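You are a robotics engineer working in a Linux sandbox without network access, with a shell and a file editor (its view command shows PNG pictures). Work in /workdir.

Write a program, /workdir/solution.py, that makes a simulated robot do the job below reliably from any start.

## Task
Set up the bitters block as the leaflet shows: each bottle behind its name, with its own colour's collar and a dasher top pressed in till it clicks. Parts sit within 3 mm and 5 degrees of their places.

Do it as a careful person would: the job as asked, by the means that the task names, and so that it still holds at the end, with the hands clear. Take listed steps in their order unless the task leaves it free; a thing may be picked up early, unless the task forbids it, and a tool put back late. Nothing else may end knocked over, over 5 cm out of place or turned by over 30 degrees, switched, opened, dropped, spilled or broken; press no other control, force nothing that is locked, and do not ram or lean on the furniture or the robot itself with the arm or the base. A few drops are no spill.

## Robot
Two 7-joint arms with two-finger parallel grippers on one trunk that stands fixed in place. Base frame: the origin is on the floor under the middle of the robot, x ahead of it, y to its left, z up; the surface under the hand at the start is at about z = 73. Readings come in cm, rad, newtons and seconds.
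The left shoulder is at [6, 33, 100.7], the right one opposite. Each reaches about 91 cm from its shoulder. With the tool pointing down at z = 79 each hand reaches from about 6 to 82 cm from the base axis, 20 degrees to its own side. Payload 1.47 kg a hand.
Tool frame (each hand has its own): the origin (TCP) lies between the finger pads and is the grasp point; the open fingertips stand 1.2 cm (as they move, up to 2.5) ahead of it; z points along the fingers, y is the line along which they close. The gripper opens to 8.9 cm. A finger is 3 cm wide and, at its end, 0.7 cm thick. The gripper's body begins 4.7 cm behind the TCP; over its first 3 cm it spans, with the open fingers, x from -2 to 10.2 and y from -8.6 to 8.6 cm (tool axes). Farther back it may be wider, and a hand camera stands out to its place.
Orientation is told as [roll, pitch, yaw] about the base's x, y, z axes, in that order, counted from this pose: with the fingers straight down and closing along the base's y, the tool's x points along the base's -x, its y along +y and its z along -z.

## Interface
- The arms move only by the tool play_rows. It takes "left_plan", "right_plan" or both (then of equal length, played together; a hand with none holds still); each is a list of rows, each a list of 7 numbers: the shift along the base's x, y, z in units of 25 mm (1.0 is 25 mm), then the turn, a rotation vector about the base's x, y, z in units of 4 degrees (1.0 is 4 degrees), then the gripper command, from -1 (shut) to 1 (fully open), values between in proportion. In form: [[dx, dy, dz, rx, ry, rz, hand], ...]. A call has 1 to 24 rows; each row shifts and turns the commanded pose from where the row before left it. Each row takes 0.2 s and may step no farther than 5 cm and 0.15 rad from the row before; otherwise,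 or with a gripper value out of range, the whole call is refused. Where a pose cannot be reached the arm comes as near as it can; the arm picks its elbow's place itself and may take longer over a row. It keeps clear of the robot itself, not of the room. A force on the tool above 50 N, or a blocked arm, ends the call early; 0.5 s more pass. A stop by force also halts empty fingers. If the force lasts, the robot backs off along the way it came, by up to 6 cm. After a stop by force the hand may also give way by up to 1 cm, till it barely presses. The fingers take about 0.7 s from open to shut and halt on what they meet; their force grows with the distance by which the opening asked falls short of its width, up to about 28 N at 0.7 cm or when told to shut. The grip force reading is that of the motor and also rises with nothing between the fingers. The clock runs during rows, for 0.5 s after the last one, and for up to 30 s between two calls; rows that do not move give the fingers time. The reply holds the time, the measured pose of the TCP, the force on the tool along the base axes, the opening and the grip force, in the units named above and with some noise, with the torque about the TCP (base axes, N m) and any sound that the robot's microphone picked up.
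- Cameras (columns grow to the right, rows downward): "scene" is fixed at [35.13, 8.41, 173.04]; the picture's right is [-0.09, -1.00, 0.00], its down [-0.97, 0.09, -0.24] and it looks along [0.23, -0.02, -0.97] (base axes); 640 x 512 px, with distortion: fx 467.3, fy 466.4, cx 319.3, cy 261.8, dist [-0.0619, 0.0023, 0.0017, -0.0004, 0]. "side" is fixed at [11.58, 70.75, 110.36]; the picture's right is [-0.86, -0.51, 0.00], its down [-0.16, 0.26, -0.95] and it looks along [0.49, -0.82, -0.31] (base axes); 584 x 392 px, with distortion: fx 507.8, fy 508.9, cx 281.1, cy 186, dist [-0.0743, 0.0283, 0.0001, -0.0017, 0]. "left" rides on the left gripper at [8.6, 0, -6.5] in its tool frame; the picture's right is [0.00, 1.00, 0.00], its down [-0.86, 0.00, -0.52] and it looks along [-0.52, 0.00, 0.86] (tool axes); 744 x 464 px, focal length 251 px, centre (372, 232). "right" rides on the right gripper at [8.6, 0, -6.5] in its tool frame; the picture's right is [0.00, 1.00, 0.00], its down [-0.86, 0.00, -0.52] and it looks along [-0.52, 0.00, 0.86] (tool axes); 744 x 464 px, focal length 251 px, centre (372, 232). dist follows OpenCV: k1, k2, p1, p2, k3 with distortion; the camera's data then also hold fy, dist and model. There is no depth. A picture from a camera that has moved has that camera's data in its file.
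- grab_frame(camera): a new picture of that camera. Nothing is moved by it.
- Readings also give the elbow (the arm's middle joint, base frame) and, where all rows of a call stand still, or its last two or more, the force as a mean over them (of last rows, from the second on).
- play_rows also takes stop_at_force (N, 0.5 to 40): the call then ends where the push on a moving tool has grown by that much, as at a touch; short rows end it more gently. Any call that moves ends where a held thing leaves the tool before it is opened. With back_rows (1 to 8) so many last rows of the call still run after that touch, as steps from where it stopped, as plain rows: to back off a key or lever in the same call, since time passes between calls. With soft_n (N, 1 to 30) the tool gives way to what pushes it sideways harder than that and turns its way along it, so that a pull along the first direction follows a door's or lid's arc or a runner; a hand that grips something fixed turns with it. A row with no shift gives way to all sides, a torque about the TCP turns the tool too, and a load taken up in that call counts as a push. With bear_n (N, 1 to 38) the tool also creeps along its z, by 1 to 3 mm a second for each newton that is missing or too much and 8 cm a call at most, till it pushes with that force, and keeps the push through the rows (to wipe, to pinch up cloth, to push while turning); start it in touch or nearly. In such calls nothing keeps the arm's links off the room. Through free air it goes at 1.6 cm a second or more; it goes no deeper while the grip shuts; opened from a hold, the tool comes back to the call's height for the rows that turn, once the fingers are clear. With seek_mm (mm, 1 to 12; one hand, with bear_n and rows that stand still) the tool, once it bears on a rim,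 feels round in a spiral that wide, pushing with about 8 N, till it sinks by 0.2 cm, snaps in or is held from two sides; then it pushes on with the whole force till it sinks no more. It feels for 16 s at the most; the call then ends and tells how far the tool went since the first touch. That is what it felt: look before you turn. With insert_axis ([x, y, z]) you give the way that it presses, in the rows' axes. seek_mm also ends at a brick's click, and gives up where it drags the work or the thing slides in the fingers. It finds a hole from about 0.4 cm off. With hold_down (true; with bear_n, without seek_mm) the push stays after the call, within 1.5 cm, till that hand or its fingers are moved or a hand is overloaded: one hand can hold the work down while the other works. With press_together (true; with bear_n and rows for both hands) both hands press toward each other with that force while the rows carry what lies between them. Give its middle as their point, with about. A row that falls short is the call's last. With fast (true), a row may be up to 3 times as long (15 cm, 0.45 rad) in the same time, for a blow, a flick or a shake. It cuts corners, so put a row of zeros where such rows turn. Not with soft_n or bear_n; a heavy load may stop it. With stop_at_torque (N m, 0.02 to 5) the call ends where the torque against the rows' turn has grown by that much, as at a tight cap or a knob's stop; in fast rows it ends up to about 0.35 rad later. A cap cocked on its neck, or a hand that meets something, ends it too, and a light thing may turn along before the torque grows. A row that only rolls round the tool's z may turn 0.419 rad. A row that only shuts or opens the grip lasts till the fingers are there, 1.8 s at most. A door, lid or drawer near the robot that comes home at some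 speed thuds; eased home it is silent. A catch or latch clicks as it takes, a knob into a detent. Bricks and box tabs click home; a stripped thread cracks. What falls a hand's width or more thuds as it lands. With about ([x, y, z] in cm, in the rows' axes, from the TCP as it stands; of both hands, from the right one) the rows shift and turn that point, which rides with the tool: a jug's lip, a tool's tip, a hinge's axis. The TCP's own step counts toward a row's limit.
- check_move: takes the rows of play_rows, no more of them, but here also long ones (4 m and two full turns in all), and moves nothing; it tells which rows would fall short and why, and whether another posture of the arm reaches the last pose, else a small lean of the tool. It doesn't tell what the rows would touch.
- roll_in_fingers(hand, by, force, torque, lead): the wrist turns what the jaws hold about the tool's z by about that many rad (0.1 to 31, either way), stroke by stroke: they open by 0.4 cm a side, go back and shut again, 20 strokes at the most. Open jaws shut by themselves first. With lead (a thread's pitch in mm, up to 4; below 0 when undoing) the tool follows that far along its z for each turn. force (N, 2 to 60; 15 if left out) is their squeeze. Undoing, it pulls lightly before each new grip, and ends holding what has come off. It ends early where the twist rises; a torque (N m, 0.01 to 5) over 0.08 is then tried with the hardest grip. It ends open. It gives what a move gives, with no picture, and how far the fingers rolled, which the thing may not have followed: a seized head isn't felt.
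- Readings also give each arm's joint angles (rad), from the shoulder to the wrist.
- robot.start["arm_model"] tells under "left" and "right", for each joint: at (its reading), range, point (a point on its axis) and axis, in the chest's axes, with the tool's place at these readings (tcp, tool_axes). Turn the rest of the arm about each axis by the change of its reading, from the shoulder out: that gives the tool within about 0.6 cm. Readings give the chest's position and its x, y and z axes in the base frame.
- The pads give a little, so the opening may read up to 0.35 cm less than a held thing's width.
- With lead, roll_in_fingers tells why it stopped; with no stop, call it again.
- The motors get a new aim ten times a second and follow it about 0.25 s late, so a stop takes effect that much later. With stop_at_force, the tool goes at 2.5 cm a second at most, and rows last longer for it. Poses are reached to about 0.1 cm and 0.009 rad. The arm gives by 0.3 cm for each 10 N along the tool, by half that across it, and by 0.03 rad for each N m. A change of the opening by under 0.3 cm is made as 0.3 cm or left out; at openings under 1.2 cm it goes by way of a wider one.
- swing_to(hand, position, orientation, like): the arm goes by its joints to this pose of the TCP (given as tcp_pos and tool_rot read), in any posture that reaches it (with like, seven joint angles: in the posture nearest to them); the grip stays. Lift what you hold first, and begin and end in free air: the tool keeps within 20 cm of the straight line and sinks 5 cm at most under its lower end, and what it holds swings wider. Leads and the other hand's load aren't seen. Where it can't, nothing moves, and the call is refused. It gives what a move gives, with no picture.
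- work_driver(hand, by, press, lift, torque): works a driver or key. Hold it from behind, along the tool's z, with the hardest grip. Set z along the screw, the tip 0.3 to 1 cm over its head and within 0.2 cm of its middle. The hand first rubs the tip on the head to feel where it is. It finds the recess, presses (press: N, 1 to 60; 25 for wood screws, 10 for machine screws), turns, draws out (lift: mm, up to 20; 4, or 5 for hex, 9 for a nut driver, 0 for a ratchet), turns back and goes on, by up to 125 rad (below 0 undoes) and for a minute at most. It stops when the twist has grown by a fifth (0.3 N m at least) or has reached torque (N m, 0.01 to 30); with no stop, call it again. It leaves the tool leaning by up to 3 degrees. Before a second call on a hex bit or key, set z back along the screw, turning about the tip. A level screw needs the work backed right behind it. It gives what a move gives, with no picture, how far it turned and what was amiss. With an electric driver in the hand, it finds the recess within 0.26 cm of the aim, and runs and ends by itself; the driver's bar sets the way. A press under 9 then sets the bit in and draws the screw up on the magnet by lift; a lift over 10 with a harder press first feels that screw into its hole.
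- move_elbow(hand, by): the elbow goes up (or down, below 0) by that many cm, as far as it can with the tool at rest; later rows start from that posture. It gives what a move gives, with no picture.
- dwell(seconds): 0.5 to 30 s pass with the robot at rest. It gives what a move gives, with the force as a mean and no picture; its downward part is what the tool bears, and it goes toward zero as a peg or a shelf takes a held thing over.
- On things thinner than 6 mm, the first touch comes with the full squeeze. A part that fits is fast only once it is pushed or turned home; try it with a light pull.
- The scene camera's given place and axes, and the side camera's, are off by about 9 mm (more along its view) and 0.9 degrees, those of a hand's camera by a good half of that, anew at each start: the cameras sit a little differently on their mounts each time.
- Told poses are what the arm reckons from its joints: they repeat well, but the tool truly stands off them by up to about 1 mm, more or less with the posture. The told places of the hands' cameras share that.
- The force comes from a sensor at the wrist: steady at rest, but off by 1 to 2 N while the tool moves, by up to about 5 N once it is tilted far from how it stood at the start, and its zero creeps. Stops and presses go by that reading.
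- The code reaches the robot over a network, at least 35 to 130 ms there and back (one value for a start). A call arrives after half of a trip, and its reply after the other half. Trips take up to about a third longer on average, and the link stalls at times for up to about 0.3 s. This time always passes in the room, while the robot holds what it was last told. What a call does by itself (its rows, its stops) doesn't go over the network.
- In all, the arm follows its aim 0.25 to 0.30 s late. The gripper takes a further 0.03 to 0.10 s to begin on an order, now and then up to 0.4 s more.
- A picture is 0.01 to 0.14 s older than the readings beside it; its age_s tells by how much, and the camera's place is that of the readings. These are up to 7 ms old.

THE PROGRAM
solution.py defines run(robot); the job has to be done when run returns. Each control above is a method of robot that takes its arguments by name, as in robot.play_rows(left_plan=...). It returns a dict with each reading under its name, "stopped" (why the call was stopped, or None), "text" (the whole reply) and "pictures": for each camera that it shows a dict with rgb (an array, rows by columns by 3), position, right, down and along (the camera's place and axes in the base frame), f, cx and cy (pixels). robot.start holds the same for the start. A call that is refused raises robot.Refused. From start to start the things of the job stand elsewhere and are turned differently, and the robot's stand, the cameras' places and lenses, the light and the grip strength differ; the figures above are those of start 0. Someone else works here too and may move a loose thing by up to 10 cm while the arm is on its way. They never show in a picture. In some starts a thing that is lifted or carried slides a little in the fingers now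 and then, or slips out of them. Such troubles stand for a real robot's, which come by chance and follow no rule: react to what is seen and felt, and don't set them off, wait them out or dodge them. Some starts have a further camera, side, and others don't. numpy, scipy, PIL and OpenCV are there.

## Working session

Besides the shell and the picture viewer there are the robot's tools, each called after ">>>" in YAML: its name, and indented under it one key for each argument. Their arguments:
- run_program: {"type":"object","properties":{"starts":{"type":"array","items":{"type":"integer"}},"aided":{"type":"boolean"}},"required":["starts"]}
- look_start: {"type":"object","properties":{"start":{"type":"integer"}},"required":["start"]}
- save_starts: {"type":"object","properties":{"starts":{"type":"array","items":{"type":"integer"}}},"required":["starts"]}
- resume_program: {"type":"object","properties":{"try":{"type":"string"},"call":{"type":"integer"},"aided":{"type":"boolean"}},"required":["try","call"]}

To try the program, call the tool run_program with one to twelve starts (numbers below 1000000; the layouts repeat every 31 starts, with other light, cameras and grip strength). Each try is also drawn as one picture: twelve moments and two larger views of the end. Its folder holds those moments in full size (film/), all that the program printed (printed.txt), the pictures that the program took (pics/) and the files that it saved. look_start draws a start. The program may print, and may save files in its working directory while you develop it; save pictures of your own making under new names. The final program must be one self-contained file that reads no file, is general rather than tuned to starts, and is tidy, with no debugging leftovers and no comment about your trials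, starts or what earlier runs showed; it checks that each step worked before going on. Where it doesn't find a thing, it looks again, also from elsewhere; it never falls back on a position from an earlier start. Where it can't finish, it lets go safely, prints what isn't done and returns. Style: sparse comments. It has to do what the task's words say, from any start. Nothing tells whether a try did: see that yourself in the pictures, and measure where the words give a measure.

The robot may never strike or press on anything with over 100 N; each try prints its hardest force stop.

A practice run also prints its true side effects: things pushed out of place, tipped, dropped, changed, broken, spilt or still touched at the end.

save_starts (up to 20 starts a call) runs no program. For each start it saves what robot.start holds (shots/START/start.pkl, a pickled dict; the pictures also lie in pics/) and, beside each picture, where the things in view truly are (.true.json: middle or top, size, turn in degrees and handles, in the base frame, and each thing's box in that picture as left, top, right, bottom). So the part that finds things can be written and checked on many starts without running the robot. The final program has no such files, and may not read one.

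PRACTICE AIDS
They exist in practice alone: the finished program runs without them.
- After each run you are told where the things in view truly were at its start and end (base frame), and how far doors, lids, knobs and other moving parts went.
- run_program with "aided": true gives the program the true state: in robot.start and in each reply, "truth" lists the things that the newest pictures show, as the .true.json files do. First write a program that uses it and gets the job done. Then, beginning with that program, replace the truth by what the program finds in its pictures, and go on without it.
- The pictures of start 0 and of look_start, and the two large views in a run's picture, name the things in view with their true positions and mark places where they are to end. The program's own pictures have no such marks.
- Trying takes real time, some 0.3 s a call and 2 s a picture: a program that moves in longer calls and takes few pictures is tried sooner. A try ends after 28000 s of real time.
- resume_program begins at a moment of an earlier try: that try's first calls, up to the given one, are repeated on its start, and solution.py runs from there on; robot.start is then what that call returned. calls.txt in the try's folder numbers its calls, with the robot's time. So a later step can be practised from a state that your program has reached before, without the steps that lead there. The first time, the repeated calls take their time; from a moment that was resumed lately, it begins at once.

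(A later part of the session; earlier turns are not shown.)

```bash
cd /workdir && cat dev/p3_job.py; cat dev/log.py
```

```text
# ---------------------------------------------------------------- the job

SURE = .38
SURVEY = [((50, 24, 101), -110, 15), ((54, 12, 100), -35, 25), ((54, 0, 95), -80, 25), ((54, 2, 95), 40, 18),
          ((60, 25, 98), 20, 25)]
LEANS = (14, 20, 26, 32, 38, 44, 50)


class Seat(NamedTuple):
    """Where a thing goes: a point of its base (or of the bench), so far under the rim."""
    base: Thing
    point: tuple
    depth: float

    @property
    def pos(self):
        return self.base.world(self.point) if self.base else np.array(self.point)


class Job:
    def __init__(self, robot):
        self.robot, self.readings = robot, robot.start
        self.hands = [Hand(self, 'left'), Hand(self, 'right')]
        self.block, self.rack = Block(), Rack()
        self.bottles, self.collars, self.tops = ([kind(c) for c in COLOURS] for kind in (Bottle, Collar, Top))
        self.parts = self.bottles + self.collars + self.tops
        self.done = set()

    def known(self):
        return [t for t in (self.block, self.rack, *self.parts) if t.found]

    def seat(self, thing):
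        bottle = self.bottles[COLOURS.index(thing.colour)]
        if thing is bottle:
            return Seat(self.block, (0, self.block.holes[thing.colour], HOLE_FLOOR), BLOCK_TOP - HOLE_FLOOR)
        depth = CORK if thing in self.tops else MOUTH - LEDGE
        return Seat(bottle, (0, 0, MOUTH - depth), depth)

    def free_sockets(self, top):
        seats = [Seat(self.rack, (0, y, RACK_FLOOR), RACK_TOP - RACK_FLOOR) for y in SOCKETS if self.rack.found]
        return [s for s in seats if self.is_free(top.at(s.pos, np.eye(3)), top)]

    def is_free(self, guess, thing):
        middle = guess.world([0, 0, guess.grip_height])
        return all(t.distance(middle) > .3 for t in self.known() if t is not thing)

    def ceiling(self):
        return max(t.heights()[1] for t in self.known() if all(t is not h.held for h in self.hands))

    # ------------------------------------------------------------ finding

    def update(self, thing, fitted):
        """Take over a fitted pose; what stands in the thing goes with it."""
        for other in self.known():
            if other.base is thing:
                self.update(other, other.at(fitted.world((other.pos - thing.pos) @ thing.R), other.R))
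        thing.pos, thing.R, thing.base, thing.found = fitted.pos, fitted.R, fitted.base, True

    def guesses(self, thing, views, area):
        """Groups of poses to try, the likeliest group first."""
        if thing.found:
            yield [thing]
        if thing is self.block:
            yield candidates(views, thing, [(turned(a), TABLE) for a in range(-60, 61, 3)], area, 3)
            return
        if thing is self.rack:
            yield candidates(views, thing, [(turned(a), TABLE) for a in range(-90, 90, 5)], area, 3, .8)
            return
        loose = thing.at(thing.pos, np.eye(3))
        loose.base = self.rack
        if thing in self.tops:
            yield [loose.at(s.pos, np.eye(3)) for s in self.free_sockets(thing)]
        loose.base = None
        if thing not in self.tops:
            yield candidates(views, loose, [(np.eye(3), TABLE)], area, owner=thing)
        for tilt, height in thing.lying:
            yield candidates(views, loose, [(turned(a, tilt), TABLE + height) for a in range(0, 360, 15)], area, 6,
                             owner=thing)

    def locate(self, thing, views, area=BENCH):
        for guesses in self.guesses(thing, views, area):
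            fits = [fit(views, g, TURNING if g.tilt > 45 or thing not in self.parts else ON_TABLE, thing) for g in guesses]
            for fitted, quality in sorted(fits, key=lambda f: -f[1]):
                if quality > SURE and (thing not in self.parts or fitted.base or self.is_free(fitted, thing)):
                    self.update(thing, fitted)
                    for view in views:
                        view.shade(self.known())
                    return True
        return False

    def name_holes(self, views):
        def shown(colour, y):
            strip = self.block.world([(-3.3, y + d, BLOCK_TOP) for d in np.linspace(-1.5, 1.5, 7)])
            return sum((v.map(colour)[pixel] * seen).sum() for v in views for pixel, seen in [v.pixels(strip, self.block)])
        order = linear_sum_assignment([[shown(c, y) for c in COLOURS] for y in HOLES], maximize=True)[1]
        self.block.name_holes([COLOURS[k] for k in order])

    def survey_poses(self, hand):
        return [Pose(np.multiply(pos, (1., hand.side, 1)), heading * hand.side, lean) for pos, heading, lean in SURVEY]

    def survey(self, hand):
        """Look over the bench, and find how this hand's camera sits."""
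        views = []
        for pose in self.survey_poses(hand):
            hand.travel(pose)
            views.append(hand.look())
        views.append(hand.view(self.robot.start['pictures'][hand.name]))
        hand.park()
        calibrate(views, [], (16, 12, 8, 4, 2))
        for view in views:
            view.shade(self.known())
        seen = [t for t in (self.block, self.rack, *self.bottles, *self.collars) if self.locate(t, views)]
        if self.block in seen:
            self.name_holes(views)
        copies = [t.at(t.pos, t.R) for t in seen]
        calibrate(views, seen, (5, 3, 2, 2))
        for thing, before in zip(seen, copies):
            after, thing.pos, thing.R = thing.at((*thing.pos[:2], TABLE), thing.R), before.pos, before.R
            self.update(thing, after)
        for top in self.tops:
            self.locate(top, views[1:4])

    def search(self, thing):
        """Look for the thing round where it was last, then all over the bench."""
        thing.found = False
        for hand in sorted(self.hands, key=lambda h: (h.parked, -h.side * thing.pos[1])):
            if not hand.held:
                self.make_way(hand)
                hand.grip(8.9)
                views = []
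                for pose in self.survey_poses(hand)[::-1]:
                    hand.travel(pose.moved(UP * 1))
                    views.append(hand.look())
                    if thing in self.tops:
                        self.locate(self.rack, views[-2:])
                    if len(views) > 1 and self.locate(thing, views[-2:]):
                        return
        raise Trouble(f'the {thing} is nowhere to be seen')

    def follow(self, thing, view):
        """Check in a fresh view where the thing is; tells how far it has moved."""
        before = thing.pos
        area = np.add(before[[0, 0, 1, 1]], (-14, 14, -14, 14))
        if thing.base:
            self.follow(thing.base, view)
        if not self.locate(thing, [view], area):
            thing.found = False
            raise Trouble(f'the {thing} is no longer where it was')
        return np.linalg.norm(thing.pos - before)

    def see_in_hand(self, hand, view):
        """Find how the held thing sits in the fingers."""
        thing = hand.held
        pivot = thing.world([0, 0, thing.grip_height])
        starts = [thing.at(pivot + R @ (thing.pos - pivot) - UP * slide, R @ thing.R)
                  for slide in (0, .35, .7) for R in (rot(hand.R[:, 1] * a) for a in (0, .15, -.15))]
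        fits = [fit([view], s, (.3, .08, .3, .015, .08, 0), thing, hand.R) for s in starts]
        fitted, quality = fits[np.argmax([q + .08 * (k == 0) for k, (_, q) in enumerate(fits)])]
        if quality > .25:
            thing.pos, thing.R = fitted.pos, fitted.R
            hand.take(thing)

    # ------------------------------------------------------------ planning

    def rate(self, hand, pose, thing, base):
        """A cost for coming down to this pose, from the posture and from how near the arm gets to other things."""
        cost, _, arm = hand.posture(pose)
        if arm is None or pose.pos[1] * hand.side < -27:
            return np.inf
        spheres = hand_spheres(thing.opening)
        points = np.vstack([pose.pos + spheres[:, :3] @ pose.R.T, arm[:, :3]])
        radii = np.r_[spheres[:, 3], arm[:, 3]]
        gaps = [(points[:, 2] - radii - TABLE + 1)[12:]]
        gaps += [(t.distance(points) - radii)[12 * (t is base):] for t in self.known() if t is not thing]
        gap = np.concatenate(gaps).min()
        high = pose.level(max(pose.pos[2] + 5, self.ceiling() + 2 + thing.grip_height, 93))
        return cost + hand.posture(high)[0] + (max(1.2 - gap, 0) / .4) ** 2 if gap > -.2 else np.inf

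    def best_pose(self, hand, thing, base, poses):
        """The cheapest of the poses, which may be given in any number of turns."""
        rated = [(np.inf, None)]
        for pose in poses:
            off = (pose.heading - hand.bearing(pose.pos) + 180) % 360 - 180
            pose = pose._replace(heading=hand.bearing(pose.pos) + off)
            rated.append((self.rate(hand, pose, thing, base) + (off / 120) ** 2, pose))
        return min(rated, key=lambda r: r[0])

    def plan(self, thing, seat):
        """Cost, hand, heading and angle of the best grip for bringing the thing to the seat."""
        placed, options = thing.at(seat.pos, np.eye(3)), []
        lying = thing.tilt > 45
        headings = [np.degrees(np.arctan2(thing.R[1, 2], thing.R[0, 2]))] if lying else range(-135, 136, 15)
        for hand in self.hands:
            for angle in thing.tilt + np.array([-15, -10, -5, 0]) if lying else LEANS:
                cost, pick = self.best_pose(hand, thing, thing.base, [grasp(thing, h, angle) for h in headings])
                if cost < 30:
                    cost += self.best_pose(hand, thing, seat.base, [grasp(placed, h, angle) for h in range(-90, 91, 15)])[0]
                    options.append((cost + (not lying) * ((angle - 24) / 15) ** 2 + .5 * hand.parked, hand, pick.heading, angle))
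        return min(options, key=lambda o: o[0], default=(np.inf, None, 0, 0))

    def resting_place(self, thing):
        """A free place that both hands reach."""
        if thing in self.tops:
            return min(self.free_sockets(thing), key=lambda s: np.linalg.norm(s.pos[:2] - (54, 0)), default=None)
        spots = np.array([(x, y, TABLE + .5) for x in range(40, 62) for y in range(-20, 21)], float)
        room = np.min([t.distance(spots) for t in self.known() if t is not thing], 0)
        best = np.argmax(np.minimum(room, 7) - .1 * np.linalg.norm(spots[:, :2] - (53, 0), axis=1))
        return Seat(None, (*spots[best, :2], TABLE), 0)

    # ------------------------------------------------------------ handling

    def make_way(self, hand):
        for other in self.hands:
            if other is not hand:
                other.park()
        hand.parked = False

    def rise(self, hand):
        """Straight up, till the fingers and their load clear everything."""
        lowest = min(hand.held.heights()[0] if hand.held else np.inf, hand.pos[2] - 3)
        if lowest < self.ceiling() + 1.5:
            hand.move(hand.pose.moved(UP * (self.ceiling() + 2 - lowest)))

    def pick(self, hand, thing, heading, angle):
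        """Tells whether the thing was still there to be taken as planned."""
        self.make_way(hand)
        hand.opening = thing.opening
        pose = grasp(thing, heading, angle)
        for height in (max(self.ceiling() + 5, pose.pos[2] + 8), pose.pos[2] + 3.5):
            (hand.travel if height > pose.pos[2] + 4 else hand.move)(pose.level(height))
            if self.follow(thing, hand.look()) > 1:
                return False
            pose = grasp(thing, heading, angle)
        hand.align(pose.pos)
        if hand.shift((pose.pos - hand.pos) * UP, .5, stop_at_force=4):
            raise Trouble(f'the fingers met something on their way down to the {thing}')
        hand.grip(0)
        middle = thing.world([0, 0, thing.grip_height])
        thing.pos, thing.base = thing.pos - hand.R[:, 1] * ((middle - hand.pos) @ hand.R[:, 1]), None
        hand.take(thing)
        self.check_hold(hand)
        return True

    def check_hold(self, hand):
        if not hand.holds():
            raise Trouble(f'the {hand.held} is not in the fingers')

    def carry(self, hand, seat):
        """Bring the held thing over the seat, by what the camera shows of the two."""
        thing = hand.held
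        self.rise(hand)
        self.check_hold(hand)
        cost, goal = self.best_pose(hand, thing, seat.base, [hand.carrying(seat.pos, h) for h in range(-120, 121, 15)])
        if cost == np.inf:
            raise Trouble(f'the {thing} cannot be brought to its place as it is held')
        back = (thing not in self.bottles) * (2 * UP - (3 + goal.lean / 25) * ahead(goal.heading))
        watch = goal.moved(UP * (seat.depth + 1.3) + back)
        hand.travel(watch.level(max(watch.pos[2], hand.pos[2])))
        for _ in range(2):
            if seat.base and self.follow(seat.base, hand.look()) > 1:
                return self.carry(hand, seat)
            if hand.pos[2] < watch.pos[2] + 2:
                break
            hand.move(watch)
        self.check_hold(hand)
        self.see_in_hand(hand, hand.look())
        hand.move(hand.carrying(seat.pos + UP * (seat.depth + 1), goal.heading))
        hand.align(seat.pos, hand.in_hand.pos)

    def lower(self, hand, seat):
        """Down till it touches; tells how far above the seat that is."""
        hand.shift(UP * (seat.pos[2] - hand.held.pos[2] - .8), .3, stop_at_force=4)
        return hand.held.pos[2] - seat.pos[2]

    def press(self, hand, seat):
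        for _ in range(2):
            hand.shift(UP * (seat.pos[2] - hand.held.pos[2] - 1.3), .12, stop_at_force=38)
            if 'click' in self.readings['text']:
                return True
        return False

    def place(self, hand, seat):
        thing = hand.held
        self.carry(hand, seat)
        short = self.lower(hand, seat)
        self.check_hold(hand)
        if short > max(seat.depth - .15 if thing in self.tops else seat.depth / 2, .8):
            raise Trouble(f'the {thing} did not go in')
        if thing in self.tops and seat.base is not self.rack and not self.press(hand, seat):
            raise Trouble(f'the {thing} did not click')
        hand.held = None
        thing.pos, thing.R, thing.base = seat.pos, np.eye(3), seat.base
        hand.grip(thing.opening)
        self.rise(hand)

    def recover(self):
        for hand in self.hands:
            if hand.held and not hand.holds():
                hand.held.found, hand.held = False, None
                hand.grip(3)
            if not hand.parked:
                self.rise(hand)

    def attempt(self, thing):
        seat = self.seat(thing)
        hand = next((h for h in self.hands if h.held), None)
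        if not hand:
            for needed in (self.block, seat.base, thing):
                if not needed.found:
                    self.search(needed)
            cost, hand, heading, angle = self.plan(thing, seat)
            rest = self.resting_place(thing) if cost > 12 else None
            if rest and (thing.tilt > 45 or np.linalg.norm(rest.pos - thing.pos) > 6):
                seat, (cost, hand, heading, angle) = rest, self.plan(thing, rest)
            if cost == np.inf:
                raise Trouble(f'the {thing} is out of reach')
            if not self.pick(hand, thing, heading, angle):
                self.rise(hand)
                return
        self.place(hand, seat)
        if seat == self.seat(thing):
            self.done.add(thing)

    def install(self, thing):
        for _ in range(8):
            try:
                self.attempt(thing)
            except Trouble as trouble:
                print(f'Trying again: {trouble}.')
                self.recover()
            if thing in self.done:
                return
        raise Trouble(f'the {thing} could not be put in place')

    def work(self):
        for hand in self.hands:
            self.survey(hand)
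        if not self.block.found:
            self.search(self.block)
        for thing in self.parts:
            self.install(thing)

    def finish(self):
        for hand in self.hands:
            hand.park()


def run(robot):
    job = Job(robot)
    try:
        job.work()
    except Trouble as trouble:
        print(f'Giving up: {trouble}.')
    job.finish()
    left = [str(t) for t in job.parts if t not in job.done]
    print(f'Not done: {", ".join(left)}.' if left else 'The bitters block is set up.')


# ---- development logging
import time as _time
np.set_printoptions(precision=2, suppress=True, linewidth=220, legacy='1.25')
_f = open('log.txt', 'w')
_S = {'truth': [], 'job': None, 'n': 0}
def log(*a):
    j = _S['job']
    print('%6.1f' % (j.readings['clock'] if j else 0), *a, file=_f, flush=True)
def _true(t):
    nm = {Block: 'bitters block', Rack: 'dasher drying rack', Bottle: f'{t.colour} dasher bottle', Collar: f'{t.colour} collar', Top: 'dasher top'}[type(t)]
    mid = t.world([0, 0, {Block: 2, Rack: 1, Bottle: 5.7, Collar: .65, Top: 2.1}[type(t)]])
    c = [x for x in _S['truth'] if x['name'] == nm]
    if not c: return ''
    x = min(c, key=lambda x: np.linalg.norm(mid - x['centre']))
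    return 'err %s tilt %.0f/%s' % (mid - x['centre'], t.tilt, x['tilt'])
class _Robot:
    def __init__(s, r): s.r = r; s.start = r.start; s.Refused = r.Refused
    def __getattr__(s, k):
        def call(**kw):
            _S['n'] += 1
            try: out = getattr(s.r, k)(**kw)
            except s.Refused as e:
                log('REFUSED', k, e); raise
            if out.get('truth') is not None and out.get('pictures'): _S['truth'] = out['truth']
            if k == 'grab_frame': pass
            elif k == 'check_move': log('  #%d check' % _S['n'], out['text'][:300])
            else:
                h = kw.get('hand') or ('left' if 'left_plan' in kw else 'right')
                extra = {a: str(b)[:90] for a, b in out.items() if not a.startswith(('left_', 'right_', 'chest', 'stopped in')) and 'joints allow' not in a and a not in ('text', 'clock', 'pictures', 'truth') and b}
                log('  #%d %s' % (_S['n'], k[:4]), h[0], len(kw.get(h + '_plan', [])), {a: b for a, b in kw.items() if 'plan' not in a and k != 'swing_to'} or '', np.array(out[h + '_tcp_pos']), 'F', np.array(out[h + '_contact_force']), 'w', out[h + '_width'], 'j', np.round(out[h + '_joint angles'], 1), extra or '')
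            return out
        return call
def _wrap(cls, name, before=None, after=None):
    f = getattr(cls, name)
    def g(*a, **k):
        if before: log(before(*a, **k))
        t0 = _time.time()
        try: r = f(*a, **k)
        except Trouble as e:
            log('TROUBLE', name, e); raise
        if after: log(after(r, *a, **k), '(%.1fs)' % (_time.time() - t0))
        return r
    setattr(cls, name, g)
_fit = fit
def fit(*a, **k):
    r = _fit(*a, **k); _S.setdefault('q', []).append(round(r[1], 2)); return r
def _q():
    q = _S.pop('q', []); return sorted(q)[::-1][:4], len(q)
_wrap(Job, 'locate', after=lambda r, s, t, *a, **k: f' locate {t} {r} {t.pos} q {_q()} {_true(t)}')
_wrap(Job, 'see_in_hand', after=lambda r, s, h, v: f' in hand {h.in_hand.pos} axis {h.in_hand.R[:, 2]} q {_q()} {_true(h.held)}')
_wrap(Job, 'plan', after=lambda r, s, t, seat: f'PLAN {t} {r[0]:.1f} {r[1] and r[1].name} {r[2]:.0f} {r[3]:.0f}')
_wrap(Job, 'pick', after=lambda r, s, h, *a: f' picked {r} {h.in_hand.pos if r else ""}')
_wrap(Job, 'lower', after=lambda r, s, h, seat: f' lowered short {r:.2f} heading {h.heading:.0f} lean {h.lean:.0f}')
_wrap(Job, 'press', after=lambda r, s, h, seat: f' pressed {r} {h.held.pos - seat.pos}')
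_wrap(Job, 'survey', after=lambda r, s, h: f'SURVEY {h.name} {h.mount[:3]} {np.degrees(h.mount[3:])}')
_wrap(Job, 'search', before=lambda s, t: f'SEARCH {t}')
_wrap(Job, 'attempt')
import pickle as _pk
_looks = open('looks.pkl', 'wb')
_look = Hand.look
def _l(h):
    v = _look(h); j = h.job; _S['k'] = _S.get('k', -1) + 1
    things = [j.block, j.rack, *j.parts]
    def st(t): return (t.pos.copy(), t.R.copy(), t.found, things.index(t.base) if t.base else None)
    _pk.dump(dict(k=_S['k'], n=_S['n'], hand=h.name, mount=h.mount.copy(), gain=h.gain, readings={a: b for a, b in j.readings.items() if a not in ('pictures', 'truth', 'arm_model')},
                  things=[st(t) for t in things], holes=list(j.block.holes), held=things.index(h.held) if h.held else None, truth=_S['truth'], heading=h.heading, lean=h.lean), _looks); _looks.flush()
    log('  look k=%d' % _S['k']); return v
Hand.look = _l
_init = Job.__init__
def _i(s, r): _init(s, r); _S['job'] = s
Job.__init__ = _i
_run = run
def run(robot):
    try: _run(_Robot(robot))
    except Exception:
        import traceback; log(traceback.format_exc()); raise
```

View /workdir/start0/pics/000_scene.png

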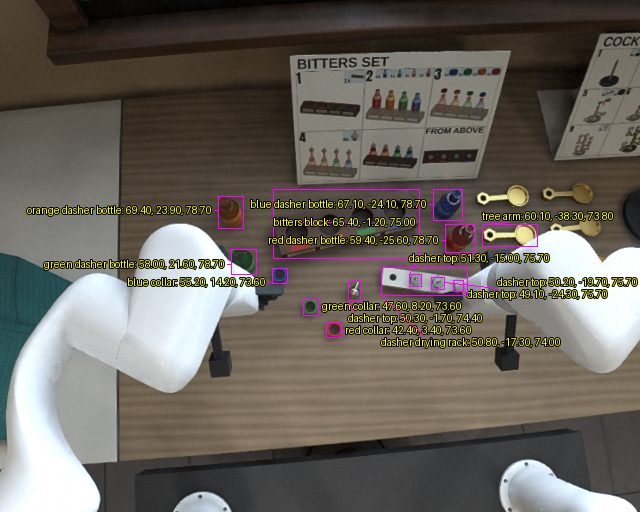

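```bash
cd /workdir && cat tmp/a.py; echo ------; cat tmp/replay.py; echo -----; cat tmp/common.py; echo ----; cat tmp/planall.py; ls runs/009_start18 runs/011_start4 shots | head -80
```

```text
from replay import *
from common import truth
shots,_=pickle.load(open('/workdir/runs/009_start18/shots.pkl','rb'))
T=[t for t in truth(18) if t['name']=='dasher top' and t['tilt']>30]; print(T); G=[]
for hn in ('left','right'):
    m=np.zeros(6); S=[s for s in shots if s[0]==hn][:6]
    g=View(S[2][1],m,8.89).gain; W=[View(s[1],m,s[2],g) for s in S]; calibrate(W,[],(16,12,8,4,2))
    top=Top('red')
    rk=Rack(); rk=fit(W[1:],candidates(W[2:4],rk,[(turned(a),TABLE) for a in range(-90,90,5)],BENCH,3,.8)[0],TURNING)[0]; [v.shade([rk]) for v in W]
    for tilt,hh in top.lying:
        t0=time.time(); c=candidates(W[1:],top,[(turned(a,tilt),TABLE+hh) for a in range(0,360,15)],BENCH,6)
        print(hn,tilt,'%.1fs'%(time.time()-t0),[(f.world([0,0,2.1])[:2],round(q,2)) for f,q in (fit(W[1:],x,TURNING,top) for x in c)])
        if tilt==67: f=fit(W[1:],c[0],TURNING,top)[0]
    for v in W[1:]:
        G.append(draw(v,[f],T[0]['centre'],30,6,owners=[top]))
        if hn=='left':
            im=v.img; v.img=np.dstack([v.map('cork'),v.map('steel'),v.map('steel')*0]).astype(np.float32)*180; G2=globals().setdefault('H',[]); H.append(draw(v,[],T[0]['centre'],30,6)); v.img=im
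grid(G+H,5)
------
import sys; sys.path.insert(0,'/workdir/dev')
import sol; from sol import *; import pickle,glob,json,time
from common import start
np.set_printoptions(precision=2,suppress=True,linewidth=200,legacy='1.25')
class R: pass
_st=start(0)
def looks(run):
    d='/workdir/runs/'+run; L=[]
    with open(d+'/looks.pkl','rb') as f:
        while True:
            try: L.append(pickle.load(f))
            except EOFError: break
    F=[f for f in sorted(glob.glob(d+'/pics/*.png'),key=lambda f:int(f.split('/')[-1].split('_')[0])) if not f.split('/')[-1].startswith('000')]
    for l,f in zip(L,F): l['file']=f; assert l['hand'] in f
    for h in ('left','right'):
        m=[l for l in L if l['hand']==h]
        for l in m: l['final_mount']=m[-1]['mount']
    return L
def picture(f):
    p=json.load(open(f[:-3]+'json')); p['rgb']=cv2.imread(f)[:,:,::-1]; return p
def state(l,final=True):
    r=R(); r.start=_st; j=Job(r); j.readings=l['readings']; T=[j.block,j.rack,*j.parts]
    for t,(p,Rm,fo,b) in zip(T,l['things']): t.pos,t.R,t.found,t.base=p,Rm,fo,(T[b] if b is not None else None)
    if len(l['holes'])==4: j.block.name_holes(l['holes'])
    h=j.hands[l['hand']=='right']; h.mount=l['final_mount' if final else 'mount'].copy(); h.gain=l['gain']; h.heading,h.lean=l['heading'],l['lean']
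    if l['held'] is not None: h.take(T[l['held']])
    v=h.view(picture(l['file'])); v.shade(j.known())
    return j,h,v
def true(l,t):
    nm={Block:'bitters block',Rack:'dasher drying rack',Bottle:f'{t.colour} dasher bottle',Collar:f'{t.colour} collar',Top:'dasher top'}[type(t)]
    mid=t.world([0,0,{Block:2,Rack:1,Bottle:5.7,Collar:.65,Top:2.1}[type(t)]])
    c=[x for x in l['truth'] if x['name']==nm]
    if not c: return np.full(3,np.nan)
    x=min(c,key=lambda x:np.linalg.norm(mid-x['centre'])); return mid-x['centre']
def draw(view,things,centre,half=60,Z=4,text='',owners=None,gain=1.4,dots=True):
    im=np.clip(view.img*gain,0,255).astype(np.uint8)[:,:,::-1]
    lo=np.round(view.project(np.array(centre,float))[0]-half)
    out=cv2.warpAffine(im,np.array([[Z,0,-lo[0]*Z],[0,Z,-lo[1]*Z]],float),(int(2*half*Z),)*2,flags=cv2.INTER_CUBIC)
    for th,ow in zip(things,owners or things):
        for part in th.parts:
            o=view.outline(th,part,ow)
            if o is None or not dots: continue
            off,cl=view.edges(o[0],o[1],part.look,2.5)
            for p,n,f,c in zip(o[0],o[1],off,cl):
                cv2.circle(out,tuple(np.int32((p-lo)*Z)),1,(255,255,0) if c>.5 and abs(f)<1 else (255,0,255),-1)
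    out=np.ascontiguousarray(out[::-1,::-1]); cv2.putText(out,text,(4,16),0,.5,(0,255,255),1); return out
def grid(L,cols,f='/workdir/tmp/m0.png'):
    while len(L)%cols: L=L+[L[0]*0]
    cv2.imwrite(f,np.vstack([np.hstack(L[i:i+cols]) for i in range(0,len(L),cols)]))
-----
import pickle, numpy as np, cv2, json, glob
def truth(i):
    T={}
    for f in glob.glob(f'/workdir/shots/{i}/pics/*.true.json'):
        for t in json.load(open(f))['things']:
            T[(t['name'],tuple(t['centre']))]=t
    return list(T.values())
def start(i): return pickle.load(open(f'/workdir/shots/{i}/start.pkl','rb'))
----
import sys; sys.path.insert(0,'/workdir/dev')
from sol import *; from common import *; import time
np.set_printoptions(precision=2,suppress=True,linewidth=200,legacy='1.25')
class R: pass
def job_from_truth(n):
    r=R(); r.start=start(n); j=Job(r); T=truth(n); tops=iter(j.tops)
    for t in sorted(T,key=lambda t:-t['centre'][1]):
        nm=t['name']; c=np.array(t['centre']); th=None
        if nm=='bitters block': th=j.block; th.R=turned(t['yaw']+90); th.name_holes(COLOURS)
        elif nm=='dasher drying rack': th=j.rack; th.R=turned(t['yaw']+90)
        elif nm=='dasher top':
            th=next(tops); th.base=j.rack if t['tilt']<30 else None
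        elif nm.endswith(' collar') and nm.split()[0] in COLOURS: th=j.collars[COLOURS.index(nm.split()[0])]
        elif nm.endswith('dasher bottle'): th=j.bottles[COLOURS.index(nm.split()[0])]
        if th: th.pos=np.r_[c[:2],t['foot_top_z'][0]]; th.found=True
    return j
if __name__=='__main__':
  for n in map(int,sys.argv[1:]):
    j=job_from_truth(n); out=[]; t0=time.time()
    for th in j.parts:
        if not th.found: out.append('--'); continue
        s=j.seat(th)
        if not s.base.found: out.append('-b'); continue
        c,h,hd,a=j.plan(th,s); out.append('%s%.0f/%.0f/%.0f'%(h.name[0] if h else '?',c,hd,a))
        th.pos,th.base=s.pos,s.base
    print(n,j.block.pos[:2],' '.join(out),'%.0fs'%(time.time()-t0),flush=True)
runs/009_start18:
calls.txt
film
film.png
pics
printed.txt
shots.pkl
solution.py

runs/011_start4:
calls.txt
film
film.png
log.txt
looks.pkl
pics
printed.txt
solution.py

shots:
0
1
10
11
12
13
14
15
16
17
18
19
2
20
21
22
23
24
25
26
27
28
29
3
30
31
32
33
34
35
36
37
38
39
4
5
6
7
8
9
```

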